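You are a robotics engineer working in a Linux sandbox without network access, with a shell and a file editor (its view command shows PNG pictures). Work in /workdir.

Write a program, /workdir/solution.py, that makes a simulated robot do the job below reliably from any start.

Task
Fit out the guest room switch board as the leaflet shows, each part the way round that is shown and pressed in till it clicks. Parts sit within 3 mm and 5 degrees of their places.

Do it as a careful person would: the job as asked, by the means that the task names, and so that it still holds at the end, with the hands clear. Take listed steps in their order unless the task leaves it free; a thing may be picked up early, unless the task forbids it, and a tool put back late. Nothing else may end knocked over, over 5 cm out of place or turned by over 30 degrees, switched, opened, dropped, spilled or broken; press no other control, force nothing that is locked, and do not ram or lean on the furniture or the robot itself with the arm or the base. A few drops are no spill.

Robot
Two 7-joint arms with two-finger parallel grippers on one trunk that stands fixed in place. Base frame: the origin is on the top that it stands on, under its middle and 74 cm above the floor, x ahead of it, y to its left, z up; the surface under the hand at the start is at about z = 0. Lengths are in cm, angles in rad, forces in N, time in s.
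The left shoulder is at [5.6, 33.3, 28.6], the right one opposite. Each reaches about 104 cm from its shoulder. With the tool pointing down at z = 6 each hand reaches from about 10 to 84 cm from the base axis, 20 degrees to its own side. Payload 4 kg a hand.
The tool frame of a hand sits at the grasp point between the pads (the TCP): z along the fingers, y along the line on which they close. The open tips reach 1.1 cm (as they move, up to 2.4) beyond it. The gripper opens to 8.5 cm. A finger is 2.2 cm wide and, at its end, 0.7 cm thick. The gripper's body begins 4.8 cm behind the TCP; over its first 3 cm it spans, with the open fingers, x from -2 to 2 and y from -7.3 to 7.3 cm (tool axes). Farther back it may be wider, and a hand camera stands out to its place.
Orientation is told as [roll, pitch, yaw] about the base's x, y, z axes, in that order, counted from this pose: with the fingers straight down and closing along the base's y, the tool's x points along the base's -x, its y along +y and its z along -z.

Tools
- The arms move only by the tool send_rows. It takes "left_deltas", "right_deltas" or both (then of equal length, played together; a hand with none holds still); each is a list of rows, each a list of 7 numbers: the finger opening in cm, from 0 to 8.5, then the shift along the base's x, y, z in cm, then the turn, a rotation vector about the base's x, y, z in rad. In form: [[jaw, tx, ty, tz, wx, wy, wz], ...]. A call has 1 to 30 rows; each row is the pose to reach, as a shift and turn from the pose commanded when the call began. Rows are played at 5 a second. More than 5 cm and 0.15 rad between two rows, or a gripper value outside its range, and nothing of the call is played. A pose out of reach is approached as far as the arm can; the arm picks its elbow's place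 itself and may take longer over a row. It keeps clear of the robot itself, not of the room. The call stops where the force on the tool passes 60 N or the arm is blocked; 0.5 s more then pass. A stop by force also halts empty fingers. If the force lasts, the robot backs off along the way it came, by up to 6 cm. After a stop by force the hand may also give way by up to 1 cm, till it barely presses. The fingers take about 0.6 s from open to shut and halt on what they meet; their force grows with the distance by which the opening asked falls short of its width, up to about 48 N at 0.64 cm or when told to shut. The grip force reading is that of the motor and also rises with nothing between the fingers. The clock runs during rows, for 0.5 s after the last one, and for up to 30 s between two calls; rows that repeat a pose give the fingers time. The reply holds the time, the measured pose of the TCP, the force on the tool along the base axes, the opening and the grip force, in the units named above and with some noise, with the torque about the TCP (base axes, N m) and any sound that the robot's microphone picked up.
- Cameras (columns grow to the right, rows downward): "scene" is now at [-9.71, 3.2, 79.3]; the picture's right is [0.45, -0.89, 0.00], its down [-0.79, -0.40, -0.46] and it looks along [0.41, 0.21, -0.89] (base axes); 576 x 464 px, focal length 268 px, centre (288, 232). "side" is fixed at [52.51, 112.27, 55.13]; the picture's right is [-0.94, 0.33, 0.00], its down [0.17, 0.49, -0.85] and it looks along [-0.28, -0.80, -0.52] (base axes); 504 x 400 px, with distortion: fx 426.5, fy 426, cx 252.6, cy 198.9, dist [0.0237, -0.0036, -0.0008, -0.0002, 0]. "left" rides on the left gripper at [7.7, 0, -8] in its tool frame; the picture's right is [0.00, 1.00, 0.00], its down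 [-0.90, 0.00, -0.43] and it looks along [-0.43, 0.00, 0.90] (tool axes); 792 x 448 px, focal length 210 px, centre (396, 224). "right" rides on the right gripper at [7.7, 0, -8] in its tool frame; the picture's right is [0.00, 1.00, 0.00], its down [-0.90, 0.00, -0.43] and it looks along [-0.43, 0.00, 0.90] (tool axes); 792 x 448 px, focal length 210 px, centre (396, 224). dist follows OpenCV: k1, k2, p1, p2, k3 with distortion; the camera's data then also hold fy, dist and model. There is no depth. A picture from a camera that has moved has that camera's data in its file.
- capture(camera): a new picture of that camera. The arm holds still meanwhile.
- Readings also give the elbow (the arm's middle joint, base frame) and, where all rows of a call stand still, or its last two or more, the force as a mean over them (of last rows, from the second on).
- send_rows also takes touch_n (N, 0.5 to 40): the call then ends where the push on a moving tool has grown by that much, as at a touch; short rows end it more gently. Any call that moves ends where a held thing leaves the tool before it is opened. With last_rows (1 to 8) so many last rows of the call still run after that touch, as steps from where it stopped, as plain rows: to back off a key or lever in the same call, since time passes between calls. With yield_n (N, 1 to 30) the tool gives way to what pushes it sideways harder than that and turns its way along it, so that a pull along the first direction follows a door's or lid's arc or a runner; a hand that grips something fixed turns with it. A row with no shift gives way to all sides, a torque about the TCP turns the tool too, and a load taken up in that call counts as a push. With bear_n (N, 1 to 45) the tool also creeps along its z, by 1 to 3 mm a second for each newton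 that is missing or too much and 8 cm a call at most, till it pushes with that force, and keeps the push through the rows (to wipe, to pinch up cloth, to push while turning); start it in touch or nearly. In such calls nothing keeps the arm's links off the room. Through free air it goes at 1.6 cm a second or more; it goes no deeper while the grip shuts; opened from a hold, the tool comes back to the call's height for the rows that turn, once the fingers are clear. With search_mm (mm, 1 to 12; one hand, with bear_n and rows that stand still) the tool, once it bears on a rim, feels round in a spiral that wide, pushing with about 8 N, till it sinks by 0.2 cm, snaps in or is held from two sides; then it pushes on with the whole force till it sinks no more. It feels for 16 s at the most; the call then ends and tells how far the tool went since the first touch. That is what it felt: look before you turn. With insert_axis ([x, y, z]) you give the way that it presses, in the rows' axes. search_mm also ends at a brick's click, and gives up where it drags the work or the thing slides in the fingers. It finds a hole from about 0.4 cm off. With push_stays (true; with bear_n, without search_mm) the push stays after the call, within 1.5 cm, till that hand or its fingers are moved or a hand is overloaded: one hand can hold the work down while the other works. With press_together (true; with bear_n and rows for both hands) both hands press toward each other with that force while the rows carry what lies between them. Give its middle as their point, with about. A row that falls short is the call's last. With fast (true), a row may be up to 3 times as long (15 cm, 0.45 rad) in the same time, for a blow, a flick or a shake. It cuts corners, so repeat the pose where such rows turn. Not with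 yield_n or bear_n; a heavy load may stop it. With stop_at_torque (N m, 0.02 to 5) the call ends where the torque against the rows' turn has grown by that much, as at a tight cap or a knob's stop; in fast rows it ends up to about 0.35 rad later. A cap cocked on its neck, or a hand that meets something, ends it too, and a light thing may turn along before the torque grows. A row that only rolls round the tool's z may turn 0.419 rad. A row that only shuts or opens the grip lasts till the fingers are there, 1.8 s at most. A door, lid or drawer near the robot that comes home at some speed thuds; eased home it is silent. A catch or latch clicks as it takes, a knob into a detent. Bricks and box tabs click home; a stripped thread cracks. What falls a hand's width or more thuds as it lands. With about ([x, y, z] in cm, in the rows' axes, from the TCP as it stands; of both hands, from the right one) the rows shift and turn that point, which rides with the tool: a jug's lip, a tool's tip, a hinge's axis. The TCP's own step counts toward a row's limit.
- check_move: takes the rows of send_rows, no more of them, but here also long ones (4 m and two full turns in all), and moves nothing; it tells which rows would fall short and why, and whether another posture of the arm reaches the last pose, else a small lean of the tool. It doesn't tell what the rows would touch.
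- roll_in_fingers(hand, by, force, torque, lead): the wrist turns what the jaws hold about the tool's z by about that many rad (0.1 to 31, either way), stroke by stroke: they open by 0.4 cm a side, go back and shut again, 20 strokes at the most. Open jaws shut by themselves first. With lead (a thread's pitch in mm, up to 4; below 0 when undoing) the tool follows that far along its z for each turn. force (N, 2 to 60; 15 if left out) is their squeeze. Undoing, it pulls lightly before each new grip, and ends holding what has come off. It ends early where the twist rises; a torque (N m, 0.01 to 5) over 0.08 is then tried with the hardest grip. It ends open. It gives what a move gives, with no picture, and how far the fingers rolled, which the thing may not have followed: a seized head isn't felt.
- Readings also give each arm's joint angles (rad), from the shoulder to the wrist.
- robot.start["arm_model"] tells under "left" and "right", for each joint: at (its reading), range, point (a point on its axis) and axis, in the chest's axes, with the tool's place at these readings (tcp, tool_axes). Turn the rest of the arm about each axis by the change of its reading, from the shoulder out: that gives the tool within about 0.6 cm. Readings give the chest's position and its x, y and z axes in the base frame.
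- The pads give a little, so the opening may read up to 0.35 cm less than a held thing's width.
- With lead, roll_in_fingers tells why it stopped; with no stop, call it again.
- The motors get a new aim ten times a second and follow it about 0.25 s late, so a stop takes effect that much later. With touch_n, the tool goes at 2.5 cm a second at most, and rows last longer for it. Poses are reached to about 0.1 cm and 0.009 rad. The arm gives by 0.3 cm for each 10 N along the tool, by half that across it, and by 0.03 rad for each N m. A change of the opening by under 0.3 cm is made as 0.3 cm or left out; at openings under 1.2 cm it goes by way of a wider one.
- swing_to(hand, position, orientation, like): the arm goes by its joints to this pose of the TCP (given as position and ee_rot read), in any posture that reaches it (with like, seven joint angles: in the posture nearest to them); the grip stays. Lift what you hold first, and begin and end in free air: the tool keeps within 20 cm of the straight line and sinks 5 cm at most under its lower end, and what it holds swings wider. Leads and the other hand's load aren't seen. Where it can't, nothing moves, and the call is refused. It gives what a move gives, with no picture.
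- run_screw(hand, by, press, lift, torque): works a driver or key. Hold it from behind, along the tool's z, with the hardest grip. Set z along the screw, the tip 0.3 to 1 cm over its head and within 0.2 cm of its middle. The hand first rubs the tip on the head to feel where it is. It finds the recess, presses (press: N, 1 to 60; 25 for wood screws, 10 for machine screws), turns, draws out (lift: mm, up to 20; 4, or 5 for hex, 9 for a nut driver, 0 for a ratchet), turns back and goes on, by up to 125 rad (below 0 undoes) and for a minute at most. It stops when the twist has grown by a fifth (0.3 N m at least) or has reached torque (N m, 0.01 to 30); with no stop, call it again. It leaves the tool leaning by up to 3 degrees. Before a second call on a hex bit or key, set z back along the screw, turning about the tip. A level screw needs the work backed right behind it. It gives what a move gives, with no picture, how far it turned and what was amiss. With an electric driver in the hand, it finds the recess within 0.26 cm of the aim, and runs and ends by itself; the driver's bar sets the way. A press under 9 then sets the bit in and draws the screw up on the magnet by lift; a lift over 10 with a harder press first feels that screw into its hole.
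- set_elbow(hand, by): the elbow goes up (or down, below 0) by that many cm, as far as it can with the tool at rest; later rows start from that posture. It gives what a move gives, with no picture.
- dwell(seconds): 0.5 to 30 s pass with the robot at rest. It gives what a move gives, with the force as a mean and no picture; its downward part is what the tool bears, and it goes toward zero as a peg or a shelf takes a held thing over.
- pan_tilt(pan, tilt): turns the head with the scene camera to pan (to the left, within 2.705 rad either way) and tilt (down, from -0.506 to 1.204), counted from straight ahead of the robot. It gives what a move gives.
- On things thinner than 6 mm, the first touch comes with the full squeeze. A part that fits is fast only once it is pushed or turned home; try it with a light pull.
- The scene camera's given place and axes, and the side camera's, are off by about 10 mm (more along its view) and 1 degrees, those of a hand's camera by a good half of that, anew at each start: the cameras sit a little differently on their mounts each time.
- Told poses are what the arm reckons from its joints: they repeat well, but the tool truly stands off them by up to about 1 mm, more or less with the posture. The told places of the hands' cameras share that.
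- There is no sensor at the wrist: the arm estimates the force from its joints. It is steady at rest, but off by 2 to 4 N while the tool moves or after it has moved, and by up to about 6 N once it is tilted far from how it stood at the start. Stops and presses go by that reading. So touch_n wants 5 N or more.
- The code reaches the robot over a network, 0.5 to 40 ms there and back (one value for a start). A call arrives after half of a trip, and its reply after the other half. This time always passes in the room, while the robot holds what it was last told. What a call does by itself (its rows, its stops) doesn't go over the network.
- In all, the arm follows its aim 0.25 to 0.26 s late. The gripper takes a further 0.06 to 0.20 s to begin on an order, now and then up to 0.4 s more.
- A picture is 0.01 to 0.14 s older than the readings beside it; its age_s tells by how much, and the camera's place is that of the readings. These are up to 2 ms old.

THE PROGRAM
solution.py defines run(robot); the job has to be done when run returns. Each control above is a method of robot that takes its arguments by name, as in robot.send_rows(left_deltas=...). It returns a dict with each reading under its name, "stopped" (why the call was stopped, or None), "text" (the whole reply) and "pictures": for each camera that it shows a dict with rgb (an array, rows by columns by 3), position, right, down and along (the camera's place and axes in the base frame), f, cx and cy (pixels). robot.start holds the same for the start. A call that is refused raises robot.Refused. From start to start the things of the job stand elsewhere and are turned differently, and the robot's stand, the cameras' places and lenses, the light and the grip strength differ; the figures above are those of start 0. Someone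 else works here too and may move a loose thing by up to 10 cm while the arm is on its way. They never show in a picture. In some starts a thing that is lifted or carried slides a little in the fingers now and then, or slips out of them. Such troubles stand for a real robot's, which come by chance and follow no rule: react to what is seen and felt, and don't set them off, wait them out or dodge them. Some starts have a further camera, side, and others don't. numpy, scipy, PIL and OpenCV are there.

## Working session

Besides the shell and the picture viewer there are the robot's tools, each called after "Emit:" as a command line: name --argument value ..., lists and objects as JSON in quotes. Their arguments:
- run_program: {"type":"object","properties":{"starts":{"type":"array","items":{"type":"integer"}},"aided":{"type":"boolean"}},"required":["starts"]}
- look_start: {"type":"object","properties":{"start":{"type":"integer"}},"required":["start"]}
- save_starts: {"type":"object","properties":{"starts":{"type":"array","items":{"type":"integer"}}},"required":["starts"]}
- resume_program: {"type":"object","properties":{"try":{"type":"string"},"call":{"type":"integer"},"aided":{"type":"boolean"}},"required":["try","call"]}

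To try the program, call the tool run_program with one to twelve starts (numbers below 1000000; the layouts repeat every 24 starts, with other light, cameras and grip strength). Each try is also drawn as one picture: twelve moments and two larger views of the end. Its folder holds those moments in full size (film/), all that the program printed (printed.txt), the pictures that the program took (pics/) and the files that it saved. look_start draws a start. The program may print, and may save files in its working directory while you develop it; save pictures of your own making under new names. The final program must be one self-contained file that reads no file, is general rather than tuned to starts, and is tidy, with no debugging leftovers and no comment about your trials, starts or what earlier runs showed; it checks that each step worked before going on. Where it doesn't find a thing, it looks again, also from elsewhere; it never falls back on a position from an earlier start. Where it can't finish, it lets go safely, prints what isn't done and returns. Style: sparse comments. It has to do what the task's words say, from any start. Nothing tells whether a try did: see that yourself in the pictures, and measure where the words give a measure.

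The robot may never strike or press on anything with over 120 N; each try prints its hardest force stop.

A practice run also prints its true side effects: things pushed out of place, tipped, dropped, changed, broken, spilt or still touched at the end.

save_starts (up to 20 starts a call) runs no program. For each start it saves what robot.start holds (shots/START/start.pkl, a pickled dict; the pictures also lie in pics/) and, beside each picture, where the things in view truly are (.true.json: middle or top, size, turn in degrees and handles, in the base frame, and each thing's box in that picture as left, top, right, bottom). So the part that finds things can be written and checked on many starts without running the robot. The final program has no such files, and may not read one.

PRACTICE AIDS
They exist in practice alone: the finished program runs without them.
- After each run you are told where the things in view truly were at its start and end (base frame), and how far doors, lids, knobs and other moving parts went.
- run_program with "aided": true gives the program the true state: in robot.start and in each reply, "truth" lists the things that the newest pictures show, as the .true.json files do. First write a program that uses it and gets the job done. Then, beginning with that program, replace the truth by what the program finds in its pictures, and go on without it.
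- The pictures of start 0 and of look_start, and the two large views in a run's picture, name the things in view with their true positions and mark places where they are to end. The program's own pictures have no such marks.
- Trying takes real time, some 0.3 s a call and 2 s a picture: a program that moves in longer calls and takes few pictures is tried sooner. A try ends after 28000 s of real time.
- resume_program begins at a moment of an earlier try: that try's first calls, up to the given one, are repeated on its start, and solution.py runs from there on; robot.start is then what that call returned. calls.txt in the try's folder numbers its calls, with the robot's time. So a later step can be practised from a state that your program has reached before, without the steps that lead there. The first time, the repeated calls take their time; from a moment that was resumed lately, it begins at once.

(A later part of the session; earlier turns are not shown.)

```bash
cd /workdir && sed -n 881,1290p solution.py
```

```text
    pixels = patch.view.project(apply(T, circles + (facing > 0) * SHAPES[kind].high * Z))
    if abs(facing) < 0.25 or sample(patch.hidden, pixels, 1).mean() > 0.2:
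        return 0.0
    inner, outer = np.median(np.log(sample(patch.view.rgb[..., 0], pixels) + 12), axis=1)
    return -facing * np.clip(outer - inner - 0.3, -0.3 * (facing < 0), 0.5)


def settle(kind, start, patches, freedom=ON_TABLE):
    """Fit a part to the edges in the patches and rate it by its edges and colours."""
    T, agreement = fit([p.view for p in patches], SHAPES[kind], start, freedom, (3, 2, 1.5),
                       [p.hidden for p in patches])
    if kind in ROUND:
        T = T @ pose(R=turn(-Z * heading(inv(start) @ T[:, 0])))
    part = Part(kind, T)
    gain, seen, whole = np.sum([np.hstack(p.gain(kind, T, cell=0.12)) for p in patches], 0)
    part.gain = (gain - 0.6 * seen) * (0.2 + agreement)
    if kind in ROUND:
        part.gain += abs(part.gain) * np.mean([socket_evidence(p, kind, T) for p in patches])
    contrast = gain / max(seen, 0.4 * whole)
    part.quality = agreement * min(contrast / 2 + part.raised, 1)
    return part


def blotchiness(patch, kind, T):
    """How much the colour varies within the faces and marks of a module's front."""
    view, shape = patch.view, SHAPES[kind]
    half = 2.05 if kind in WIDE else 1.05
    outline = view.cover([apply(T, grid((-half, half), (-2.05, 2.05), (FACE,)))]) & ~patch.hidden
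    pixels = np.argwhere(outline)[:, ::-1]
    if len(pixels) < 30:
        return 0.0
    rays = view.rays(pixels[:, None] + grid((-0.8, 0, 0.8), (-0.8, 0, 0.8))).reshape(-1, 3)
    face = shape.cast(apply(inv(T), view.eye), rays @ T[:3, :3])[1].reshape(len(pixels), -1)
    kinds = [(m, *np.round(n)) for m, n in zip(shape.material, shape.normals)]
    label = np.array([kinds.index(k) for k in kinds] + [-1])[face]
    shares = np.column_stack([(label == k).mean(1) for k in np.unique(label)] + [pixels - pixels.mean(0)])
    colours = np.log(view.rgb[outline] + 12)
    return np.log(np.var(colours - shares @ np.linalg.lstsq(shares, colours, rcond=None)[0]))


def read_round(part, patches):
    """A lens or knob looks much the same however it lies, so try every way."""
    kind, foot = part.kind, np.r_[part.middle[:2], part.corners[:, 2].min()]
    poses = [pose(foot, turn(Z * np.pi / 12 * i)) @ rest for rest in rests(kind)
             for i in range(24 if abs(rest[2, 2]) < 0.99 else 1)]
    poses.append(part.T @ pose(2 * part.shape.middle, turn(np.pi * Y)))
    shifts = grid(np.arange(-4, 5), np.arange(-4, 5), (0,)) / 10
    parts = [settle(kind, T, patches) for T in [part.T] + [best_shift(patches, kind, T, shifts).T for T in poses]]
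    return max(parts, key=lambda p: p.gain * (1.08 if p.T[2, 2] > 0.99 else 1)).T


def read_marks(part, patches, kinds):
    """Tell from a part's front which of its look-alikes it is, and which way round."""
    if part.kind in ROUND:
        return part.kind, read_round(part, patches)
    alike = [k for group in LOOKALIKES if part.kind in group for k in group if k in kinds] or [part.kind]
    facing = [p for p in patches if apply(inv(part.T), p.view.eye)[2] > FACE + 3]
    options = []
    for kind in alike:
        for angle in np.arange(0, 6 if kind in MARKED else 1, np.pi / 2 if kind in WIDE else np.pi):
            T = part.T @ pose(R=turn(Z * angle))
            if abs(np.sin(angle)) < 0.5 or T[2, 2] > 0.9:
                options.append((kind, T))

    def merit(option):
        return (0.3 * sum(p.gain(*option, cell=0.12)[0][0] for p in patches)
                - sum(blotchiness(p, *option) for p in facing))

    return max(options, key=merit) if len(options) > 1 else options[0]


def best_shift(patches, kind, T, shifts):
    merit = sum(gain - 0.6 * seen for gain, seen, _ in (p.gain(kind, T, shifts) for p in patches))
    return Guess(merit.max(), kind, shifted(T, shifts[merit.argmax()]))


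def best_guesses(guesses, count=1):
    return sorted(guesses, key=lambda guess: -guess.merit)[:count]


def identify(views, point, kinds, others, again=True):
    """The part, lying flat on the table, that best explains what is seen round a point."""
    patches = [Patch(v, point, others, False) for v in best_views(views, point, False)]
    if not patches:
        return None
    shifts = grid(np.arange(-1.6, 1.7, 0.4), np.arange(-1.6, 1.7, 0.4), (0,))
    guesses = []
    for kind in sorted(set(kinds) - {'frame'}):
        for rest in rests(kind):
            count = 24 if abs(rest[2, 2]) < 0.99 else 1 if kind in ROUND else 12
            poses = [pose(point * [1, 1, 0], turn(Z * np.pi / 12 * i)) @ rest for i in range(count)]
            guesses += best_guesses(best_shift(patches, kind, T, shifts) for T in poses)
    guesses = best_guesses(guesses, 6)
    parts = [settle(kind, T, patches) for merit, kind, T in guesses if merit > max(0.5, 0.6 * guesses[0].merit)]
    if not parts:
        return None
    part = max(parts, key=lambda p: p.gain * (1.05 if p.T[2, 2] > 0.99 else 1))
    if again and norm((part.middle - point)[:2]) > 1.0:
        return identify(views, part.middle, kinds, others, False)
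    return settle(*read_marks(part, patches, kinds), patches)


def blobs(view, known):
    """Distances and pixels of what the view shows besides the table, the board and known parts."""
    strange = (view.usual < UNLIKE + 0.3) & (view.table | view.board) & ~view.fixed
    strange &= ~view.cover([b for p in known for b in p.blocks], 3)
    strange = cv2.morphologyEx(strange.astype(np.uint8), cv2.MORPH_CLOSE, np.ones((3, 3), np.uint8))
    strange = cv2.morphologyEx(strange, cv2.MORPH_OPEN, np.ones((5, 5), np.uint8))
    _, _, stats, middles = cv2.connectedComponentsWithStats(strange)
    found = []
    for stat, pixel in zip(stats[1:], middles[1:]):
        point = view.ground(pixel, 1.3)
        depth = apply(view.inverse, point)[2]
        area = stat[4] * depth ** 3 / norm(point - view.eye) / view.f ** 2
        if 0.8 < area < 110 and view.overlooks(point):
            found.append((norm(point - view.eye), pixel))
    return found


def stands_alone(part, view, known):
    """Whether a part is a thing of its own rather than a patch on something larger."""
    ring = view.cover(part.blocks, 7) & ~view.cover(part.blocks, 4)
    ring &= ~view.fixed & ~view.cover([b for p in known for b in p.blocks], 3)
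    return (view.usual[ring] < UNLIKE + 0.3).sum() <= 0.6 * ring.sum()


def find_frame(views):
    """The frame, flat on the table or else lying across something."""
    frame, found = SHAPES['frame'], []
    for view in views:
        wood = (likeness(view.tone, 'wood') > -1.5) & (view.table | view.board) & ~view.fixed
        points = view.ground(np.argwhere(wood)[:, ::-1], 0.6)
        points = points[norm(points - view.eye, axis=1) < 55]
        if len(points) > 800:
            found.append((len(points), len(found), view, wood, view.project(np.median(points, 0))))
    found = [f[2:] for f in sorted(found, reverse=True)[:4]]
    views, off_wood = [f[0] for f in found], [depth_inside(~wood) for _, wood, _ in found]
    ring = grid((-12.1, 12.1), (-6.7, 6.7), (0.6,))[[0, 1, 3, 2]]
    ring = np.linspace(ring, np.roll(ring, 1, 0), 15)

    def misfit(step, T):
        pixels = [v.project(apply(nudged(T, step), ring)) for v in views]
        return np.ravel([sample(far, p) * (1 - sample(v.fixed, p, 1)) for v, far, p in zip(views, off_wood, pixels)])

    best = Part('frame', None)
    for floor, (view, wood, pixel) in itertools.product((0, 5.5, 3), found):
        if floor and best.quality > 0.55:
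            break
        _, T = match_plan(view, floor + 0.6, view.ground(pixel, floor + 0.6), 15, (15, 9.5), frame_pattern,
                          np.arange(0, np.pi, np.pi / 60), 0.5, wood)
        T = shifted(T, -0.6 * Z)
        if floor:
            scale = np.repeat([1, 0.08], 3)
            steps = least_squares(lambda x: misfit((x - 1) * scale, T), np.ones(6), diff_step=0.15, loss='soft_l1')
            T = nudged(T, (steps.x - 1) * scale)
        T, agreement = fit(views, frame, T, ANY_WAY if floor else ON_TABLE, (8, 6, 4, 3, 2, 1.5), doubt=(3, 0.5))
        if agreement > best.quality + 0.1 * bool(floor):
            best.T, best.quality = T, agreement
    return best if best.quality > 0.35 else None


# ---------------------------------------------------------------- parts that have fallen

def fresh_edges(view, room):
    """Note how far each pixel is, for eight directions, from an edge that nothing known accounts for."""
    known = (view.fixed | view.cover([b for p in room.loose for b in p.blocks], 3)).astype(np.uint8)
    for shape, T in [(BOARD, room.board)] + [(p.shape, p.T) for p in room.fitted]:
        points, along = shape.edges_seen(apply(inv(T), view.eye))
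        dashes = view.project(apply(T, points[:, None] + [[-0.24], [0.24]] * along[:, None]))
        cv2.polylines(known, np.round(dashes.clip(-1e4, 1e4)).astype(np.int32), False, 1, 2)
    edges = (cv2.Canny(view.rgb.astype(np.uint8), 20, 40, L2gradient=True) > 0) & (known == 0)
    dx, dy = cv2.Sobel(view.rgb, -1, 1, 0), cv2.Sobel(view.rgb, -1, 0, 1)
    doubled = np.arctan2(-2 * (dx * dy).sum(2), (dy ** 2 - dx ** 2).sum(2))
    view.fresh = np.array([depth_inside(~edges | (np.cos(doubled - np.pi / 4 * i) < 0.77)) for i in range(8)])
    view.oddness = edges + 0.15 * (view.usual < UNLIKE + 0.3) * (known == 0)


def odd_places(views, room, count=3):
    """The points on and round the board where the pictures agree most on something unknown."""
    points = apply(room.board, grid(np.arange(-18, 19), np.arange(-11, 12), (1.6 - BOARD_TOP, 1.5)))
    beside = box_distance(points * [1, 1, 0], room.board, BOARD.hulls[0])
    points = points[np.where(points[:, 2] > BOARD_TOP, beside < 1.5, beside > 0.2)]
    votes, seen = 0, 0
    for view in views:
        pixels, sigma = view.project(points)[None], 1.3 * view.f / norm(view.eye - room.board[:3, 3])
        hidden = sample(view.fixed, pixels, 1) + sample(view.board, pixels) * (points[:, 2] < BOARD_TOP)
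        votes += np.sqrt(sample(cv2.GaussianBlur(view.oddness, (0, 0), sigma), pixels)) * (hidden < 0.5)
        seen += hidden < 0.5
    odds = (votes / np.maximum(seen, 2))[0]
    for _ in range(count):
        yield points[odds.argmax()]
        odds[norm(points - points[odds.argmax()], axis=1) < 3] = 0


@lru_cache(8000)
def contour(kind, direction):
    return SHAPES[kind].edges_seen(300 * unit(np.array(direction, float)))


def edge_gain(view, kind, T, shifts, slack):
    """For each shift of a part, by how much fresh edges within slack speak for it."""
    middle = apply(T, SHAPES[kind].middle)
    points, along = contour(kind, tuple(np.round(unit(view.eye - middle) @ T[:3, :3] * 6)))
    points, along = points[::2], along[::2]
    scale = apply(view.inverse, middle)[2] / view.f
    pixels = view.project(apply(T, points))
    dashes = view.project(apply(T, points + 0.44 * along)) - pixels
    moves = view.project(middle + shifts) - view.project(middle) + 0.5
    u, v = (np.clip(pixels[:, i] + moves[:, i, None], 0, view.rgb.shape[1 - i] - 1).astype(int) for i in (0, 1))
    away = view.fresh[np.round(heading(dashes.T) * 8 / np.pi).astype(int) % 8, v, u] * scale
    return (1 / (1 + (away / slack) ** 2) - 0.3) @ norm(dashes, axis=1) * scale


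def find_tumbled(views, point, kind, others):
    """A part that lies anyhow near a point, on or against other things."""
    patches = [Patch(v, point, others, True) for v in best_views(views, point, True)]
    if len(patches) < 2:
        return None

    def place(T, shifts, slack):
        merit = sum(p.gain(kind, T, shifts)[0] + 2 * edge_gain(p.view, kind, T, shifts, slack) for p in patches)
        return Guess(merit.max(), kind, shifted(T, shifts[merit.argmax()]))

    centred = pose(-SHAPES[kind].middle)
    coarse = grid(np.arange(-1.8, 1.9, 0.6), np.arange(-1.8, 1.9, 0.6), (-1.2, -0.4, 0.4, 1.2))
    turns = [turn(Z * yaw) @ rest[:3, :3] for rest in rests(kind) for yaw in np.arange(24) * np.pi / 12]
    turns += list(Rotation.from_quat(RANDOM.normal(size=(700, 4))).as_matrix())
    parts = []
    for guess in best_guesses((place(pose(point, R) @ centred, coarse, 0.45) for R in turns), 12):
        for spread in np.geomspace(0.25, 0.04, 70):
            T = nudged(guess.T @ inv(centred), np.r_[0, 0, 0, RANDOM.normal(0, spread, 3)]) @ centred
            shifts = grid(*[(-1.5, 0, 1.5)] * 3) * spread
            guess, = best_guesses(place(P, shifts, 0.1 + spread) for P in (guess.T, T))
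        part = settle(kind, guess.T, patches, ANY_WAY)
        part.gain = place(part.T, np.zeros((1, 3)), 0.12).merit / len(patches)
        parts.append(part)
    best = max(parts, key=lambda p: p.gain)
    part = settle(*read_marks(best, patches, [kind]), patches, ANY_WAY)
    part.gain = best.gain
    return part


# ---------------------------------------------------------------- taking stock

def confirm_parts(views, room):
    """Refine the known parts that the pictures show, and strike off those that are gone."""
    for part in [p for p in room.loose if p.kind != 'frame']:
        near = [v for v in best_views(views, part.middle, part.raised) if v.overlooks(part.middle)]
        others = [p for p in room.loose if p is not part]
        patches = [Patch(v, part.middle, others, part.raised) for v in near]
        patches = [p for p in patches if np.divide(*p.gain(part.kind, part.T)[1:]) > 0.6]
        if patches:
            again = settle(part.kind, part.T, patches)
            if again.quality < DOUBTFUL:
                room.loose.remove(part)
            elif again.quality > 0.8 * part.quality or norm(difference(again.T, part.T)) > 0.4:
                part.T, part.quality = again.T, again.quality


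def unexplained(views, room, height):
    """Points over the table where the pictures show something unknown, each with its picture."""
    tried, count = [], -1
    while count < len(room.loose):
        count = len(room.loose)
        seeds = [(distance, i, pixel) for i, v in enumerate(views) for distance, pixel in blobs(v, room.loose)]
        for _, i, pixel in sorted(seeds, key=lambda seed: seed[0]):
            point = views[i].ground(pixel, height)
            beside = box_distance(point * [1, 1, 0], room.board, BOARD.hulls[0]) > 0.2
            taken = views[i].cover([b for p in room.loose[count:] for b in p.blocks], 3)[int(pixel[1]), int(pixel[0])]
            if beside and not taken and room.ours(point) and all(norm(point - p) > 0.9 for p in tried):
                tried.append(point)
                yield views[i], point


def take_stock(views, room, wanted, lost=None):
    """Bring the list of loose parts up to date with new pictures. A part of the lost kind may lie anyhow."""
    for view in views:
        grade(view, room)
    confirm_parts(views, room)
    if 'frame' in wanted - room.stock():
        room.loose += filter(None, [find_frame(views)])
    for view, point in unexplained(views, room, 1.3):
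        part = identify(views, point, wanted, room.loose)
        if part and part.quality > DOUBTFUL and stands_alone(part, view, room.loose):
            if lost and part.quality < 0.6:
                for v in best_views(views, part.middle, True):
                    fresh_edges(v, room)
                leaning = find_tumbled(views, part.middle, lost, room.loose)
                part = leaning if leaning and leaning.quality > part.quality + 0.12 else part
            missing = wanted - room.stock()
            if part.kind not in missing:
                part = Part(next(filter(part.may_be, missing), part.kind), part.T, part.quality)
            room.loose.append(part)
    if lost in wanted - room.stock():
        for view in views:
            fresh_edges(view, room)
        points = [*odd_places(views, room)] + [point for _, point in itertools.islice(unexplained(views, room, 2), 3)]
        found = [find_tumbled(views, point, lost, room.loose) for point in points]
        found = [part for part in found if part and part.quality > DOUBTFUL + 0.1 and part.gain > 2]
        room.loose += sorted(found, key=lambda part: -part.gain)[:1]
    room.chart(views)


# ---------------------------------------------------------------- the room

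PLAN = grid(np.arange(-25, 95), np.arange(-90, 130), (0,)).reshape(120, 220, 3)
LUGS = [grid((side * 13.1, side * 15.7), (-1.4, 1.4), (-BOARD_TOP, 0.7 - BOARD_TOP)) for side in (-1, 1)]


def box_distance(points, T, corners):
    """Distance from the box that spans the corners, which are given in T's axes."""
    q = apply(inv(T), points)
    q = np.maximum(q - corners.max(0), corners.min(0) - q)
    return norm(np.maximum(q, 0), axis=-1) + np.minimum(q.max(-1), 0)


def on_plan(chart, points):
    cells = np.clip(np.round(points - PLAN[0, 0])[..., :2], 0, np.array(chart.shape) - 1).astype(int)
    return chart[cells[..., 0], cells[..., 1]]


def depth_inside(chart):
    return cv2.distanceTransform(chart.astype(np.uint8), cv2.DIST_L2, 5)


class Room:
    """Where things are, and what the hands have to keep clear of."""

    def __init__(self, board, leaflet, shoulders):
        self.board, self.leaflet, self.shoulders = board, leaflet, shoulders
        self.next_leaflet = leaflet @ pose(-42 * Y)
        self.loose, self.fitted = [], []
        self.bare, self.clutter = np.zeros(PLAN.shape[:2], bool), np.zeros(PLAN.shape[:2])

    def stock(self):
        return Counter(part.kind for part in self.loose)

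    def ours(self, point):
        """Whether a point is on the board's part of the table; the other kit lies before the right arm."""
        return point[1] > self.shoulders[1][1] + 13

    def fixtures(self):
        """The board's lugs, the leaflets with their props and the head's post, as blocks."""
        leaflet = np.r_[grid((-0.6, 17), (-21.5, 21.5), (-0.6, 0.2)), grid((14.1,), (-21.5, 21.5), (26,))]
        return [*apply(self.board, LUGS), apply(self.leaflet, leaflet), apply(self.next_leaflet, leaflet),
                rod(0 * Z, 25 * Z, 5)]

    def open_bays(self):
        holes = [apply(self.board, hull) for hull in BOARD.hulls[1:]]
        return [h for h in holes if all(norm((p.middle - h.mean(0))[:2]) > 1 for p in self.fitted)]

    def chart(self, views):
        """Note where the table is bare, and guess generous heights for the unknown things on it."""
        for view in views:
            plain = (view.usual > -2.5) & view.table & ~view.fixed & ~view.board
            plain = cv2.erode(plain.astype(np.uint8), np.ones((3, 3), np.uint8))
            self.bare |= (sample(plain, view.project(PLAN)) > 0.9) & (norm(PLAN - view.eye, axis=2) < 70)
        table = np.zeros(self.bare.shape, np.uint8)
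        cv2.fillConvexPoly(table, cv2.convexHull(np.argwhere(self.bare)[:, ::-1].astype(np.int32)), 1)
        unknown = (depth_inside(table) > 3) & ~self.bare & (self.low_distance(PLAN) > 1.5)
        depth = depth_inside(unknown & (self.tall_distance(PLAN) > 3))
        self.clutter = (2 + 2.3 * depth) * (depth > 0) * (cv2.dilate(depth, np.ones((5, 5))) > 2.5)

    def low_distance(self, points, without=None):
        """From the board and the parts."""
        boxes = [(self.board, corners) for corners in (BOARD.hulls[0], *LUGS)]
        for part in self.loose + self.fitted:
            if part is not without:
                whole = part.kind != 'frame' and part not in self.fitted
                boxes += [(part.T, c) for c in ([part.shape.corners] if whole else part.shape.hulls[:4])]
        flat = points.reshape(-1, 3)
        low, high = flat.min(0) - 3, flat.max(0) + 3
        distance = np.full(points.shape[:-1], 3.0)
        for T, corners in boxes:
            placed = apply(T, corners)
            if (placed.max(0) > low).all() and (placed.min(0) < high).all():
                distance = np.minimum(distance, box_distance(points, T, corners))
        return distance

    def tall_distance(self, points):
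        """From the leaning leaflets, the wall behind them and the robot's own posts."""
        distance = self.leaflet[0, 3] + 18 - points[..., 0]
        for leaflet in (self.leaflet, self.next_leaflet):
            x, y, z = np.moveaxis(apply(inv(leaflet), points), -1, 0)
            distance = np.minimum(distance, np.maximum(0.49 * z - 0.87 * x, np.abs(y) - 21))
        for post in (*self.shoulders, 0 * Z):
            radius = np.clip(points[..., 2] - 9, 4.8, 7)
            distance = np.minimum(distance, norm(points[..., :2] - post[:2], axis=-1) - radius)
        return distance

    def clearance(self, points, without=None):
        """The least distance from anything but the table."""
        clutter = on_plan(self.clutter, points)
        low = points[points[:, 2] < max(10, points[:, 2].min() + 1)]
        return min(self.low_distance(low, without).min(), self.tall_distance(points).min() - 0.4,
                   np.where(clutter > 0, points[:, 2] - clutter, 3).min())

    def lift_needed(self, points):
        """By how much each set of points has to rise to pass over everything."""
        heights = on_plan(self.clutter, points).clip(4.8)
        for leaflet in (self.leaflet, self.next_leaflet):
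            x, y, _ = np.moveaxis(apply(inv(leaflet), points), -1, 0)
            heights = np.maximum(heights, (np.abs(y) < 22) * (2.3 + 1.78 * x))
        tall = [(self.board, BOARD.hulls[0], 7.2)] + [
            (np.eye(4), p.corners * [1, 1, 0], p.corners[:, 2].max() + 1.2) for p in self.loose]
        for T, corners, height in tall:
            if height > 5:
                heights = np.maximum(heights, height * (box_distance(points * [1, 1, 0], T, corners) < 4))
        return (heights - points[..., 2]).max(-1).clip(0)
```

```bash
cd /workdir && sed -n 1291,1675p solution.py
```

```text
# ---------------------------------------------------------------- planning grasps

BACK, DETOUR = 5.0, 2.6
Plan = namedtuple('Plan', 'cost part arm hold width jaw goal direct')
NO_PLAN = Plan(np.inf, *[None] * 7)


def grip_box(kind):
    """The block of a part that the fingers take: its low and high corner."""
    hull = SHAPES[kind].hulls[:2][-1]
    return hull.min(0), hull.max(0)


def symmetries(kind):
    count = 12 if kind in ROUND else 1 if kind in MARKED else 2
    return [pose(R=turn(Z * 2 * np.pi * i / count)) for i in range(count)]


def tip_corners(R, opening):
    """The two corners of the finger tips, from the TCP, the lower one first."""
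    return sorted(grid((-1.1, 1.1), (0,), (tip_length(opening),)) @ R.T, key=lambda p: p[2])


@lru_cache(None)
def fitting_holds(kind):
    """Grasps with which an upright part can be pushed home: (cost, tool pose in its axes, width)."""
    low, high = grip_box(kind)
    across = 0 if kind == 'frame' else 1
    width, depth = (high - low)[across], high[2] - low[2] - 0.24
    holds = []
    for pitch, flip in grid(np.radians(np.arange(-42, 43, 7)), (0, np.pi)[:1 + (kind in MARKED + ('frame',))]):
        R = downward(flip + np.pi / 2 * (1 - across)) @ turn(Y * pitch)
        lower, upper = tip_corners(R, width)
        slope = max(abs(np.tan(pitch)), 1e-6)
        lead = (min(2.2 * np.cos(pitch), depth / slope) - depth * slope) / 2
        corner = np.r_[(low + high)[:2] / 2, high[2] - depth] - lead * unit((upper - lower) * [1, 1, 0])
        holds += [(4 * pitch ** 2, S @ pose(corner - lower, R), width) for S in symmetries(kind)]
    return sorted(holds, key=lambda hold: hold[0])


def moving_holds(part):
    """Grasps of a part as it lies, each with a pose in which it can be set down again."""
    is_round, floor = part.kind in ROUND, part.corners[:, 2].min()
    axes = [bearing(angle) for angle in np.arange(0, 6.2, np.pi / (12 if is_round else 2))]
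    for axis in {'frame': axes[::2], 'carrier': axes + [Z, -Z]}.get(part.kind, axes):
        closing = part.T[:3, :3] @ axis
        if abs(closing[2]) > (0.14 if is_round else 0.6):
            continue
        low, high = (part.shape.low, part.shape.high) if axis[2] else grip_box(part.kind)
        middle, width = apply(part.T, (low + high) / 2), (high - low)[np.abs(axis).argmax()]
        down = unit(closing * closing[2] - Z)
        level = np.column_stack([np.cross(closing, down), closing, down])
        spins = np.array([0, np.pi]) + (np.pi / 2 - heading(axis)) * is_round
        ends = [np.eye(4)] + [rest @ pose(R=turn(Z * spin)) for rest in rests(part.kind)[1:] for spin in spins]
        ends = [end for end in ends if abs(end[2, :3] @ axis) < 0.02 and end[2, 2] > part.T[2, 2] - 0.3]
        fingers, hand = hand_points(round(width + 0.1, 1))
        edge = np.abs(level[:, 0] @ part.T[:3, :3]) @ (high - low) / 2 + 0.2
        offsets = (0,) if is_round else (0, -min(edge, 3), min(edge, 3))
        for pitch, offset in grid(np.radians(np.arange(-56, 57, 7)), offsets):
            R = level @ turn(Y * pitch)
            T = pose(middle + offset * level[:, 0] - R[:, 2] * (tip_length(width) - 0.55), R)
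            hold = inv(part.T) @ shifted(T, Z * max(0, floor + 0.22 - apply(T, fingers)[:, 2].min()))
            for end in ends:
                lean = np.arccos(-(end @ hold)[2, 2].clip(-1, 1))
                if lean < 1.0 and not (offset and (abs(pitch) > 0.5 or abs(lean - abs(pitch)) > 0.3)):
                    cost = pitch ** 2 + lean ** 2 + 2 * abs(closing[2]) + 2 * (1 - end[2, 2]) + bool(offset)
                    drop = max(0, 0.12 - apply(end @ hold, fingers)[:, 2].min())
                    if min(apply(P @ hold, hand)[:, 2].min() for P in (part.T, shifted(end, Z * drop))) > 0.65:
                        yield cost + drop, hold, width, shifted(end, Z * drop)


def rough_holds(part):
    """Grasps of what stands out of a cornered or wedged part, which may swing round in the fingers."""
    points = apply(part.T, part.shape.samples[:, :3])
    floor, top = points[:, 2].min(), points[:, 2].max()
    end = shifted(part.T, -np.r_[part.middle[:2], floor])
    depths = np.unique(np.minimum([0.6, 1.0, 1.5, 2.0], top - floor - 0.25))
    for depth, yaw, pitch in grid(depths, np.arange(24) * np.pi / 12, np.radians(np.arange(-56, 57, 14))):
        R = downward(yaw) @ turn(Y * pitch)
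        upper = points[points[:, 2] > top - depth] @ downward(yaw)
        middle, width = downward(yaw) @ (upper.min(0) + upper.max(0)) / 2, np.ptp(upper[:, 1])
        T = pose(middle - R[:, 2] * (tip_length(width) - 0.55), R)
        T[2, 3] = top - depth - tip_corners(R, width / 2)[0][2]
        askew = 1 - np.abs(R[:, 1] @ part.T[:3, :3]).max()
        cost, tips, across = 2 * pitch ** 2 + 8 * askew + 2 * (2 - depth), pose(tip_length(width) * Z), bearing(yaw)
        for offset, roll in ((0, 0), (-0.9, 0), (0.9, 0), (0, -0.2), (0, 0.2)):
            P = nudged(T @ tips, np.r_[offset * across + abs(roll) * (width / 2 + 0.5) * Z, roll * across])
            yield cost + abs(offset) + 8 * abs(roll), inv(part.T) @ P @ inv(tips), width, end


def way_in(T):
    """A pose from which the camera overlooks a grasp, one just short of the grasp, and the grasp."""
    short = T @ pose(-BACK * Z)
    return shifted(short, Z * max(0, 14.5 - (short @ CAMERA)[2, 3])), short, T


class Planner:
    def __init__(self, room, arms):
        self.room, self.arms = room, arms
        self.failed, self.used_spots = [], []

    def awkwardness(self, arm, T, jaw, part=None):
        """The cost of bringing the open hand to a pose and away again; infinite if it can't be done."""
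        poses = *way_in(T), shifted(T, BACK * Z)
        cost = max(arm.strain(P) for P in poses)
        cost += sum(2.0 for a, F in self.failed if a is arm and norm(difference(F, T) / [8, 8, 8, 1, 1, 1]) < 0.2)
        if cost == np.inf:
            return cost
        fingers, hand = hand_points(round(jaw, 1))
        hand = np.vstack([apply(P, hand) for P in poses])
        gap = min(self.room.clearance(apply(T, fingers), part), self.room.clearance(hand, part) - 0.5,
                  hand[:, 2].min() - 0.5)
        return cost + max(0, 0.7 - gap) if gap > 0.12 else np.inf

    def pick(self, arm, part, hold, width):
        """The cost of a grasp, and the opening to come with."""
        return min((self.awkwardness(arm, part.T @ hold, width + play, part) + extra, width + play)
                   for play, extra in ((1.4, 0), (0.7, 0.45)))

    def fitting(self, part, seat, best=NO_PLAN):
        """The best way to take a part straight to its seat, if there is one that beats the best so far."""
        if part.T[2, 2] < 0.998:
            return best
        doubt = 3 * max(0, 0.6 - part.quality) + norm(part.middle - seat[:3, 3]) / 300
        for (cost, hold, width), arm in itertools.product(fitting_holds(part.kind), self.arms):
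            cost += doubt
            if cost + 0.4 >= best.cost:
                break
            taking, jaw = self.pick(arm, part, hold, width)
            for S in symmetries(part.kind) if cost + taking + 0.4 < best.cost else ():
                total = cost + taking + self.awkwardness(arm, seat @ S @ hold, width + 0.8, part)
                total += norm(difference(seat @ S, part.T)[3:]) * (0.5 if part.kind == 'frame' else 0.02)
                if total < best.cost:
                    best = Plan(total, part, arm, hold, width, jaw, seat @ S, True)
        return best

    def spots(self, arm, part, seat):
        """Free places on the table to set a part down on, handy ones first."""
        room = self.room
        free = room.bare & (room.low_distance(PLAN + Z, part) > 0.7) & (room.tall_distance(PLAN) > 4)
        space = depth_inside(free) - norm(part.shape.high[:2]) * (0.75 if part.kind == 'frame' else 1)
        radius = norm((PLAN - arm.shoulder)[..., :2], axis=2)
        cost = norm(PLAN - part.middle, axis=2) + norm(PLAN - seat[:3, 3], axis=2)
        cost += 4 * np.abs(radius - np.clip(radius, 29, 64)) - 3 * np.minimum(space, 8)
        cost -= 3 * np.minimum(room.tall_distance(PLAN + 12 * Z), 13) + 2 * np.minimum(PLAN[..., 0], 13)
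        cost[space < 3] = np.inf
        for _ in range(8):
            at = np.unravel_index(cost.argmin(), cost.shape)
            if cost[at] == np.inf:
                return
            yield PLAN[at]
            cost[norm(PLAN - PLAN[at], axis=2) < 9] = np.inf

    def setting_down(self, arm, part, hold, width, end, seat, spots, limit=np.inf):
        """The cost and the pose of the best place to leave a part for its next grasp."""
        options = []
        for (rank, spot), yaw in itertools.product(enumerate(spots), np.arange(12) * np.pi / 6):
            T = pose(spot, turn(Z * yaw)) @ end
            cost = 0.08 * rank + norm(difference(T, part.T)[3:]) * (0.5 if part.kind == 'frame' else 0.1)
            cost += sum(norm(spot - used) < 5 for used in self.used_spots)
            if cost < limit:
                options.append((cost + self.awkwardness(arm, T @ hold, width + 1.2, part), T))
        best, there = (limit, None), Part(part.kind, end, 1.0)
        for cost, there.T in sorted(options, key=lambda option: option[0])[:30]:
            if cost + 0.6 < best[0]:
                best = min(best, (cost + self.next_cost(there, seat), there.T), key=lambda option: option[0])
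        return best

    def next_cost(self, part, seat):
        """The cost of fitting a part from where it lies, or of the grasp that turns it further up."""
        if part.T[2, 2] > 0.99:
            return self.fitting(part, seat, NO_PLAN._replace(cost=6)).cost
        holds = [h for h in moving_holds(part) if h[3][2, 2] > part.T[2, 2] + 0.3]
        return DETOUR + min([8] + [1 + cost + self.pick(arm, part, hold, width)[0] for arm in self.arms
                                   for cost, hold, width, _ in sorted(holds, key=lambda h: h[0])[:4]])

    def moving(self, part, seat, best=NO_PLAN, holds=moving_holds):
        """The best way to stand a part up somewhere handier, if there is one that beats the best so far."""
        spots = {arm: list(self.spots(arm, part, seat)) for arm in self.arms}
        tries = Counter()
        for (cost, hold, width, end), arm in itertools.product(
                sorted(holds(part), key=lambda option: option[0]), self.arms):
            cost += DETOUR + 3 * max(0, 0.6 - part.quality)
            if cost + 0.7 >= best.cost:
                break
            taking, jaw = self.pick(arm, part, hold, width)
            if cost + taking + 0.7 < best.cost and tries[arm, round(end[2, 2])] < 3:
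                tries[arm, round(end[2, 2])] += 1
                further, T = self.setting_down(arm, part, hold, width, end, seat, spots[arm], best.cost - cost - taking)
                if T is not None:
                    best = Plan(cost + taking + further, part, arm, hold, width, jaw, T, False)
        return best

    def pressing(self, arm, part, point, jaw, yaws):
        """The cost and the pose with which the finger tips bear on a point of a part."""
        best = (np.inf, None)
        for pitch, yaw in grid(np.radians(sorted(range(-42, 43, 7), key=abs)), yaws):
            if 4 * pitch ** 2 < best[0]:
                R = downward(yaw) @ turn(Y * pitch)
                lower, upper = tip_corners(R, jaw)
                T = part.T @ pose(point - (lower if pitch else (lower + upper) / 2), R)
                cost = 4 * pitch ** 2 + self.awkwardness(arm, shifted(T, 0.4 * Z), jaw, part)
                best = min(best, (cost + 0.02 * norm(difference(T, arm.goal)[3:]), T), key=lambda option: option[0])
        return best

    def plan(self, parts, seat):
        best = NO_PLAN
        for part in parts:
            best = self.fitting(part, seat, best)
        for part in parts:
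            if best.cost > DETOUR + 0.7:
                best = self.moving(part, seat, best)
        for part in parts:
            if best is NO_PLAN and part.kind == 'frame':
                part.T = part.T @ symmetries('frame')[1]
                best = self.moving(part, seat)
            elif best is NO_PLAN:
                best = self.moving(part, seat, holds=rough_holds)
        return best


# ---------------------------------------------------------------- getting to know the table

def viewpoint(point, R, distance, off_axis=0.2):
    """The tool pose that has the point in the clear part of the hand camera's picture."""
    camera = R @ CAMERA[:3, :3]
    eye = point - distance * camera @ [0, -np.sin(off_axis), np.cos(off_axis)]
    return pose(eye - R @ CAMERA[:3, 3], R)


def station(arm, azimuth, radius, z, spin):
    place = arm.shoulder * [1, 1, 0] + radius * bearing(azimuth) + z * Z
    return pose(place, downward(azimuth + np.pi - spin))


class Bench:
    """Finds the board, calibrates the hand cameras on it and keeps track of the parts."""

    def __init__(self, robot):
        self.rig = Rig(robot)
        self.left, self.right = self.arms = list(self.rig.arms.values())
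        self.room, self.parked = None, set()

    def find_board(self):
        view = self.rig.view('scene', self.rig.robot.start['pictures']['scene'])
        for pan in (0.5, 0.0, 1.0, -0.5, None):
            ahead = view.ground(view.centre, BOARD_TOP)
            score, board = match_plan(view, BOARD_TOP, ahead, 35, (14.5, 9), board_pattern,
                                      np.arange(-np.pi, 0, np.pi / 60), 0.5)
            if score > 0.5:
                break
            if pan is None:
                raise Trouble('the board is not in sight')
            self.rig.call('pan_tilt', pan=pan, tilt=1.1)
            view = self.rig.look('scene')
        _, leaflet = match_plan(view, 0.6, board[:3, 3] + 24 * X, 14, (1.5, 23), leaflet_pattern,
                                np.arange(-0.4, 0.41, 0.02))
        self.room = Room(board, leaflet, [arm.shoulder for arm in self.arms])
        score, corner = match_plan(view, 0.6, leaflet[:3, 3] - 52 * Y, 14, (1.5, 10),
                                   lambda points: leaflet_pattern(points + 21 * Y), np.arange(-0.3, 0.31, 0.02))
        if score > 0.6:
            self.room.next_leaflet = corner @ pose([-2, -19, 0])

    def find_leaflet(self, views):
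        rough = self.room.leaflet
        yaws = heading(rough[:, 0]) + np.arange(-0.07, 0.071, 0.01)
        score, T = max((match_plan(v, 0.6, rough[:3, 3], 6, (1.5, 23), leaflet_pattern, yaws) for v in views),
                       key=lambda match: match[0])
        if score > 0.6:
            self.room.leaflet = T

    def park(self, arm):
        if arm not in self.parked:
            q = arm.posture(arm.goal)
            spin = np.clip(wrap(q[3] + q[5]), -2, 2)
            self.travel(arm, station(arm, 1.35 if arm is self.left else -0.15, 28, 21, spin))
            self.parked.add(arm)

    def go(self, arm, target, jaw=None, then=(), alone=True):
        if alone:
            self.park(self.left if arm is self.right else self.right)
        self.parked.discard(arm)
        self.travel(arm, target, jaw, then)

    def travel(self, arm, target, jaw=None, then=()):
        """Go to the target, if need be by way of easy postures."""
        here, there = (heading(T[:3, 3] - arm.shoulder) for T in (arm.goal, target))
        for azimuth in (here, there):
            try:
                return arm.travel(target, self.room, jaw, then)
            except OutOfReach:
                with suppress(OutOfReach):
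                    arm.travel(station(arm, azimuth, 30, 15, 0), self.room)
        arm.travel(target, self.room, jaw, then)

    def roomy(self, arm, T):
        points = apply(T, np.vstack(hand_points(8.5)))
        return arm.strain(T) < 0.5 and self.room.tall_distance(points).min() > 3

    def board_views(self, arm):
        """Pictures of the board from all sides, each with the board's pose in the camera's axes."""
        sights = []
        for spin, sideways, distance in ((2.2, 0.4, 16), (0.9, -0.4, 19), (-0.3, 0.0, 24),
                                         (-1.2, 0.4, 19), (-2.2, -0.4, 16))[::-1]:
            middle = self.room.board[:3, 3]
            azimuth = heading(middle - arm.shoulder)
            for farther, inward in itertools.product((0, 4, 8), (0, 0.15, -0.15, 0.3, -0.3, 0.45)):
                lean = sideways * bearing(azimuth) + inward * bearing(azimuth + np.pi / 2)
                T = viewpoint(middle, downward(azimuth + np.pi - spin, lean), distance + farther)
                if self.roomy(arm, T):
                    try:
                        self.go(arm, T, 8.5)
                        break
                    except OutOfReach:
                        continue
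            view = arm.look()
            yaws = heading(self.room.board[:, 0]) + grid((0, np.pi), np.arange(-0.075, 0.08, 0.015)).sum(1)
            _, T = match_plan(view, BOARD_TOP, middle, 6, (14.5, 9), board_pattern, yaws)
            T, agreement = max((fit([view], BOARD, shifted(T, (T[:3, 3] - view.eye) * k), ANY_WAY,
                                    (8, 6, 4, 3, 2, 1.5), doubt=(5, 1)) for k in (-0.07, 0, 0.07)),
                               key=lambda result: result[1])
            if agreement > 0.6:
                sights.append((view, view.inverse @ T))
                self.room.board = pose([*T[:2, 3], BOARD_TOP], turn(Z * heading(T[:, 0])))
        if len(sights) < 3:
            raise Trouble(f'the {arm.side} camera did not see the board well')
        return sights

    def calibrate(self):
        """Solve for the cameras' mounts, the arms' small offsets and the board's pose."""
        sights = self.board_views(self.right) + self.board_views(self.left)
        rough = self.room.board

        def misfit(x):
            self.room.board = board = nudged(rough, x[:3] @ ON_TABLE)
            for arm, own in zip(self.arms, x[3:].reshape(2, 9)):
                arm.mount, arm.offset = nudged(np.eye(4), own[:6]), own[6:]
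            return np.concatenate(
                [difference(view.arm.camera_pose(view.told) @ seen, board) * np.repeat([1, 12], 3)
                 for view, seen in sights] + [0.15 * arm.offset for arm in self.arms])

        error = misfit(least_squares(misfit, np.zeros(21), loss='soft_l1', f_scale=0.04).x)
        if np.median(np.abs(error)) > 0.06:
            raise Trouble('the pictures of the board do not agree')
        for view, _ in sights:
            view.place()
        return [view for view, _ in sights]

    def look_round(self, place, distance=20):
        """Pictures of a place from three sides."""
        views = []
        arms = sorted(self.arms, key=lambda arm: abs(norm((place - arm.shoulder)[:2]) - 42) + 12 * (arm in self.parked))
        for side in (0.5, 2.6, 4.7):
            options = []
            for arm, yaw, (toward, lean) in itertools.product(
                    arms, np.arange(12) * np.pi / 6, grid(np.arange(6) * np.pi / 3, (0.1, 0.35, 0.6))):
                T = viewpoint(place, downward(yaw, lean * bearing(toward)), distance)
                sight = unit(apply(T, CAMERA[:3, 3]) - place)
                cost = 4 * norm(sight - unit(Z + 0.55 * bearing(side))) + lean + 1.5 * arms.index(arm)
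                options.append((cost + 0.15 * norm(difference(T, arm.goal)[3:]), len(options), arm, T))
            for _, _, arm, T in itertools.islice((o for o in sorted(options) if self.roomy(*o[2:])), 3):
                with suppress(OutOfReach):
                    self.go(arm, T, 8.5)
                    views.append(arm.look())
                    break
        return views

    def sweep(self, askew=0.0):
        """Pictures of the whole table; askew varies the points of view."""
        views = []
        stops = [(self.left, a, r, -1.57) for a, r in (
            (-1.15, 24), (-0.55, 36), (0.05, 32), (0.45, 46), (0.45, 24), (0.85, 46), (1.25, 44), (1.1, 22), (1.7, 30))]
        stops += [(self.right, 0.75, 40, 1.57), (self.right, 1.2, 38, 1.57)]
        for arm, azimuth, radius, spin in stops:
            for nearer in (0, 4, 8, 12):
                T = station(arm, azimuth + 0.15 * askew, radius - nearer, 19, spin + askew)
                if self.roomy(arm, T):
                    try:
                        self.go(arm, T, 8.5)
                    except OutOfReach:
                        continue
                    views.append(arm.look())
                    break
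        return views
```

```bash
cd /workdir && sed -n 1676,2010p solution.py
```

```text
# ---------------------------------------------------------------- the job

# Heights over the seat: where a part meets the rim, may be pushed firmly, and stays by itself.
ENTRIES = {'carrier': (0.9, 0.7, 0.3), 'lens': (0.55, 0.35, 0.3), 'knob': (0.85, 0.55, 0.5),
           'frame': (1.0, 0.6, 0.6), **dict.fromkeys(MODULAR, (SHOULDER, 1.3, 1.2))}
PROBES = [(0, 0), (0.15, 0), (-0.15, 0), (0, 0.13), (0, -0.13), (0.3, 0), (-0.3, 0),
          *grid((0.17, -0.17), (0.13, -0.13))]
LIGHT, FIRM, HARD = 12, 38, 47


class Missing(Trouble):
    """A part is nowhere to be found."""


class Fitter(Bench):
    def __init__(self, robot):
        super().__init__(robot)
        self.steps = [(kind, pose([i * PITCH, row * ROW, -SHOULDER])) for kind, i, row in MODULES]
        for kind, host, z in (('carrier', 'fuse holder', 1.9), ('lens', 'neon', 2.8), ('knob', 'regulator', 2.8)):
            self.steps.append((kind, shifted(dict(self.steps)[host], z * Z)))
        self.steps.append(('frame', np.eye(4)))
        self.planner, self.last_seen = None, {}

    @property
    def wanted(self):
        return Counter(kind for kind, _ in self.steps)

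    def survey(self):
        self.find_board()
        self.find_leaflet(self.calibrate())
        self.planner = Planner(self.room, self.arms)
        views = self.sweep()
        self.find_leaflet(views)
        self.take_stock(views)

    def work(self):
        self.survey()
        while self.steps:
            kind, seat = self.steps[0]
            self.fit_one(kind, self.room.board @ seat)
            self.steps.pop(0)
            self.press_loosened()

    def fit_one(self, kind, seat):
        self.planner.used_spots.clear()
        for _ in range(24):
            try:
                if self.attempt(kind, seat):
                    self.room.fitted.append(Part(kind, seat))
                    return
            except Missing:
                raise
            except Trouble as trouble:
                print(f'{kind}: {trouble}')
                self.let_go()
        raise Trouble(f'the {kind} could not be fitted')

    def attempt(self, kind, seat):
        """Take a part of this kind to its seat, or else a step nearer to it."""
        stock = self.room.stock()
        if not stock[kind] or kind in self.last_seen and kind in self.wanted - stock:
            self.search(kind)
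        plan = self.choose(kind, seat)
        arm, part = plan.arm, plan.part
        if not self.approach(plan):
            return False
        self.grasp(plan)
        if not plan.direct:
            self.set_down(arm, plan.goal)
            self.planner.used_spots.append(part.middle)
            part.T = shifted(part.T, -min(part.T[2, 3], *part.corners[:, 2]) * Z)
            if part.kind in ROUND:
                self.forget(part)
            return False
        clicks = self.rig.clicks
        self.insert(arm, plan.goal)
        height = self.inspect(arm, part)
        if height < np.inf and (self.rig.clicks == clicks or height > 0.35):
            height = self.press(part)
        if self.rig.clicks > clicks and height <= 0.35:
            self.room.loose.remove(part)
            return True
        self.forget(part)
        raise Trouble('it did not click home')

    # Finding parts

    def take_stock(self, views, lost=None):
        before = list(self.room.loose)
        take_stock(views, self.room, self.wanted, lost)
        self.last_seen.update({p.kind: p.middle for p in before if p not in self.room.loose})

    def forget(self, part):
        self.room.loose.remove(part)
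        self.last_seen[part.kind] = part.middle

    def search(self, kind):
        """Look for a part where it was last seen, at doubtful things, on the board and then everywhere."""
        room, count = self.room, self.room.stock()[kind]
        doubtful = sorted((p for p in room.loose if p.kind in room.stock() - self.wanted), key=lambda p: p.quality)
        places = [self.last_seen.pop(kind)] if kind in self.last_seen else []
        places += [p.middle for p in doubtful[:4]] + list(apply(room.board, [-6 * X, 6 * X]))
        nooks = [self.left.shoulder * [1, 1, 0] + 12 * bearing(angle) for angle in (-1.8, -0.6, 0.6, 1.8)] + [9 * X]
        for where in places + [1.0, -1.0] + nooks:
            if np.isscalar(where):
                self.take_stock(self.sweep(where), kind)
            else:
                room.loose = [p for p in room.loose if p not in doubtful or norm(p.middle - where) > 4]
                self.take_stock(self.look_round(where, 28 if kind == 'frame' else 20), kind)
            if room.stock()[kind] > count:
                for part in room.loose:
                    part.found_again = part.quality > 0.6 and norm(part.middle - where) < 0.2
                return
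        if not room.stock()[kind]:
            raise Missing(f'the {kind} is nowhere in sight')

    # Taking and leaving parts

    def choose(self, kind, seat):
        """A plan for a part of this kind, or for a neighbour that is in its way."""
        parts = [p for p in self.room.loose if p.kind == kind]
        plan = self.planner.plan([p for p in parts if p.raised], seat)
        plan = self.planner.plan(parts, seat) if plan is NO_PLAN else plan
        for other in sorted(self.room.loose, key=lambda p: norm(p.middle - parts[0].middle))[1:]:
            if plan is NO_PLAN and box_distance(parts[0].middle, other.T, other.shape.corners) < 5:
                plan = self.planner.moving(other, self.room.board @ dict(self.steps).get(other.kind, seat))
        if plan is NO_PLAN:
            self.forget(parts[0])
            raise Trouble('there is no way to take hold of it')
        return plan

    def reach(self, arm, start, end, jaw=None):
        try:
            self.go(arm, start, jaw, [end])
        except OutOfReach:
            self.planner.failed.append((arm, end))
            raise

    def approach(self, plan):
        """Go near the part and see that it is still there, as it was taken to be."""
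        arm, part, expected = plan.arm, plan.part, plan.part.T
        T = expected @ plan.hold
        self.reach(arm, way_in(T)[0], T, plan.jaw)
        if part.found_again:
            part.found_again = False
            return True
        view = arm.look()
        self.take_stock([view])
        if part not in self.room.loose:
            return False
        others = [p for p in self.room.loose if p is not part]
        if part.kind == 'frame':
            seen = Part(part.kind, part.T)
            seen.T, seen.quality = fit([view], part.shape, part.T, ON_TABLE, (6, 4, 3, 2, 1.5))
        else:
            patches = [Patch(view, part.middle, others, part.raised)]
            seen = settle(part.kind, part.T, patches)
            if part.kind in MODULAR:
                seen = settle(*read_marks(seen, patches, self.wanted), patches)
            rival = None if part.raised else identify([view], part.middle, self.wanted, others, False)
            if rival and rival.gain > 1.25 * seen.gain and rival.quality > seen.quality - 0.1:
                seen = rival
        if seen.quality < 0.38:
            self.planner.failed.append((arm, T))
            self.forget(part)
            return False
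        if seen.kind != part.kind and not seen.may_be(part.kind):
            self.room.loose = others + [seen]
            return False
        part.T, part.quality = seen.T, seen.quality
        return norm(difference(part.T, expected) * [1, 1, 1, 3, 3, 3]) < 0.6

    def grasp(self, plan):
        arm, part = plan.arm, plan.part
        T = part.T @ plan.hold
        arm.follow(way_in(T)[1:], step=1, touch_n=LIGHT)
        if norm(difference(arm.tool, T)[:3]) > 0.3:
            self.planner.failed.append((arm, T))
            raise Trouble('the fingers met something on the way down')
        arm.send([T], 0, pressing=True)
        if not (plan.width - 0.22 if plan.direct else 0.7) < arm.opening < plan.width + 0.35:
            self.planner.failed.append((arm, T))
            raise Trouble('the fingers did not close on it')
        view = arm.look()
        sideways = unit(np.cross(T[:3, 1], Z))
        nominal = view.tool @ inv(plan.hold)
        nominal = shifted(nominal, Z * (part.middle - apply(nominal, part.shape.middle))[2])
        seen, agreement = fit([view], part.shape, nominal, np.r_[sideways, 0, 0, 0][None])
        arm.take(part, view, inv(view.tool) @ (seen if agreement > 0.45 else nominal))
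        self.room.loose.remove(part)
        arm.move([shifted(T, 2.5 * Z)], step=1)

    def set_down(self, arm, T):
        part, tool = arm.part, T @ inv(arm.as_taken[1])
        self.reach(arm, shifted(tool, 3 * Z), tool)
        self.push({arm: tool}, 1.2, lambda height: 5, 0.0)
        part.T = T
        self.room.loose.append(part)
        arm.release(1.2)

    def let_go(self):
        """Put back what a hand holds, note where it has lost something, and lift the hands clear."""
        for arm in self.arms:
            if arm.part and arm.opening > 0.4:
                with suppress(Trouble):
                    self.set_down(arm, arm.part.T)
                    continue
            if arm.part and arm.opening > 0.4:
                arm.follow([shifted(arm.goal, -arm.goal[2, 3] * Z)], step=1, touch_n=8)
            if arm.part:
                place = apply(arm.tool @ arm.held, arm.part.shape.middle)
                self.last_seen[arm.part.kind] = np.r_[place[:2], 2.5]
            if arm not in self.parked:
                arm.release(1.2 if arm.jaw == 0 else 0)

    # Pressing parts home

    def push(self, homes, start, limit, end=-0.8):
        """Go down in small steps till the click, or till the force passes limit(height over home)."""
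        clicks = self.rig.clicks
        for arm, home in homes.items():
            arm.move([shifted(home, start * Z)], step=1)
        rest = {arm: arm.reading('ft_force') for arm in homes}
        for _ in range(24 * len(homes)):
            loads = {arm: arm.reading('ft_force') - rest[arm] for arm in homes}
            arm = min(homes, key=lambda a: loads[a][2])
            astray = difference(arm.tool, homes[arm])[:3]
            force, height = loads[arm][2], astray[2]
            strained = force > limit(height) or arm.goal[2, 3] < arm.tool[2, 3] - 4.5
            if self.rig.clicks > clicks or strained or height < end + 0.03:
                break
            step = min(np.clip((limit(height) + 5 - force) / 35, 0.15, 0.45), height - end + 0.05)
            aside = 0.015 * (loads[arm] - loads[arm].clip(-3, 3)) - 0.6 * astray
            if arm.send([shifted(arm.goal, [*aside[:2], -step])], pressing=True)['stopped']:
                break
        height = max(arm.tool[2, 3] - home[2, 3] for arm, home in homes.items())
        for arm in homes:
            arm.ease_off()
        return height

    def insert(self, arm, seat):
        """Feel the held part into its place, push it in and let go of it."""
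        part, clicks, slides = arm.part, self.rig.clicks, []
        rim, entered, inside = ENTRIES[part.kind]
        firm = LIGHT if part.kind == 'frame' else FIRM
        home = seat @ inv(arm.held)
        self.reach(arm, shifted(home, (rim + 1.7) * Z), home)
        for along, across in PROBES:
            if part.kind != 'frame':
                slides.append(arm.check_slide())
                if not -0.15 < slides[-1][0] < 0.75 or slides[-1][1] < slides[0][1] - 0.2:
                    raise Trouble('it has shifted too far in the fingers')
            home = seat @ inv(arm.held)
            home = shifted(home, along * unit(np.cross(home[:3, 1], Z)) + across * home[:3, 1])
            if part.kind == 'frame':
                self.shake_down(arm, home, seat)
            height = self.push({arm: home}, rim + 0.5, lambda h: LIGHT if h > entered else firm, -0.15)
            arm.check_grip()
            if self.rig.clicks > clicks or height < inside:
                part.T = seat
                self.room.loose.append(part)
                return arm.release(0.8)
            arm.move([shifted(home, (rim + 0.9) * Z)])
        self.planner.failed.append((arm, home))
        raise Trouble('it does not go in')

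    def shake_down(self, arm, home, seat):
        """Sway the frame a little, so that its sagging far end drops over the modules."""
        outward = unit((seat - home)[:3, 3] * [1, 1, 0])
        arm.move([nudged(home, np.r_[0.2 * outward + 1.2 * Z, yaw * Z]) for yaw in (0, 0.015, 0.015, -0.015, -0.015, 0)], step=0.7)

    def inspect(self, arm, part):
        """How far a part is seen to stand over its seat; infinite for a small one that has fallen off."""
        if part.kind == 'frame':
            return 0.0
        view = grade(arm.look(), self.room)
        T, agreement = fit([view], part.shape, part.T, ANY_WAY[2:3])
        gain, seen, _ = Patch(view, part.middle, [], True).gain(part.kind, T, cell=0.12)
        if part.kind not in MODULAR and agreement < 0.4 and gain[0] < 1.2 * seen:
            return np.inf
        return (T[2, 3] - part.T[2, 3]) * (agreement > 0.5)

    def press(self, part):
        """Press a part that is in its place with the finger tips: the frame with a hand at each end."""
        if part.kind == 'frame':
            ends = sorted(grid((-12.1, 12.1), (0,), (0.86,)), key=lambda end: -apply(part.T, end)[1])
            jaw, limit = 0, 30
            homes = {arm: self.planner.pressing(arm, part, end, jaw, (-np.pi / 2, np.pi / 2))[1]
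                     for arm, end in zip(self.arms, ends)}
        else:
            jaw, top = (2.4, FACE) if part.kind in MODULAR else (0, part.shape.high[2])
            limit = HARD
            yaws = np.arange(0, 6, np.pi / 4 if part.kind in ROUND else np.pi)
            _, home, arm = min(((*self.planner.pressing(arm, part, top * Z, jaw, yaws), arm)
                                for arm in self.arms), key=lambda option: option[0])
            homes = {arm: home}
        if any(home is None for home in homes.values()):
            return np.inf
        for arm in sorted(homes, key=lambda a: a in self.parked):
            self.go(arm, shifted(homes[arm], 3 * Z), jaw, [homes[arm]], alone=len(homes) == 1)
        height = self.push(homes, 1.8, lambda h: LIGHT if h > min(0.9, ENTRIES[part.kind][1] + 0.2) else limit)
        for arm in homes:
            arm.release(0)
        return height

    def press_loosened(self):
        """Press home again what has been heard to pop out."""
        for part in self.room.fitted[::-1]:
            if self.rig.clicks - self.rig.pops < len(self.room.fitted):
                with suppress(OutOfReach):
                    self.press(part)
        self.rig.pops = self.rig.clicks - len(self.room.fitted)


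def run(robot):
    fitter = Fitter(robot)
    try:
        fitter.work()
    except Trouble as trouble:
        print(f'Stopped: {trouble}. Not fitted: {", ".join(kind for kind, _ in fitter.steps)}.')
        with suppress(Trouble):
            fitter.let_go()
    for arm in fitter.arms if fitter.room else ():
        with suppress(Trouble):
            fitter.park(arm)
```

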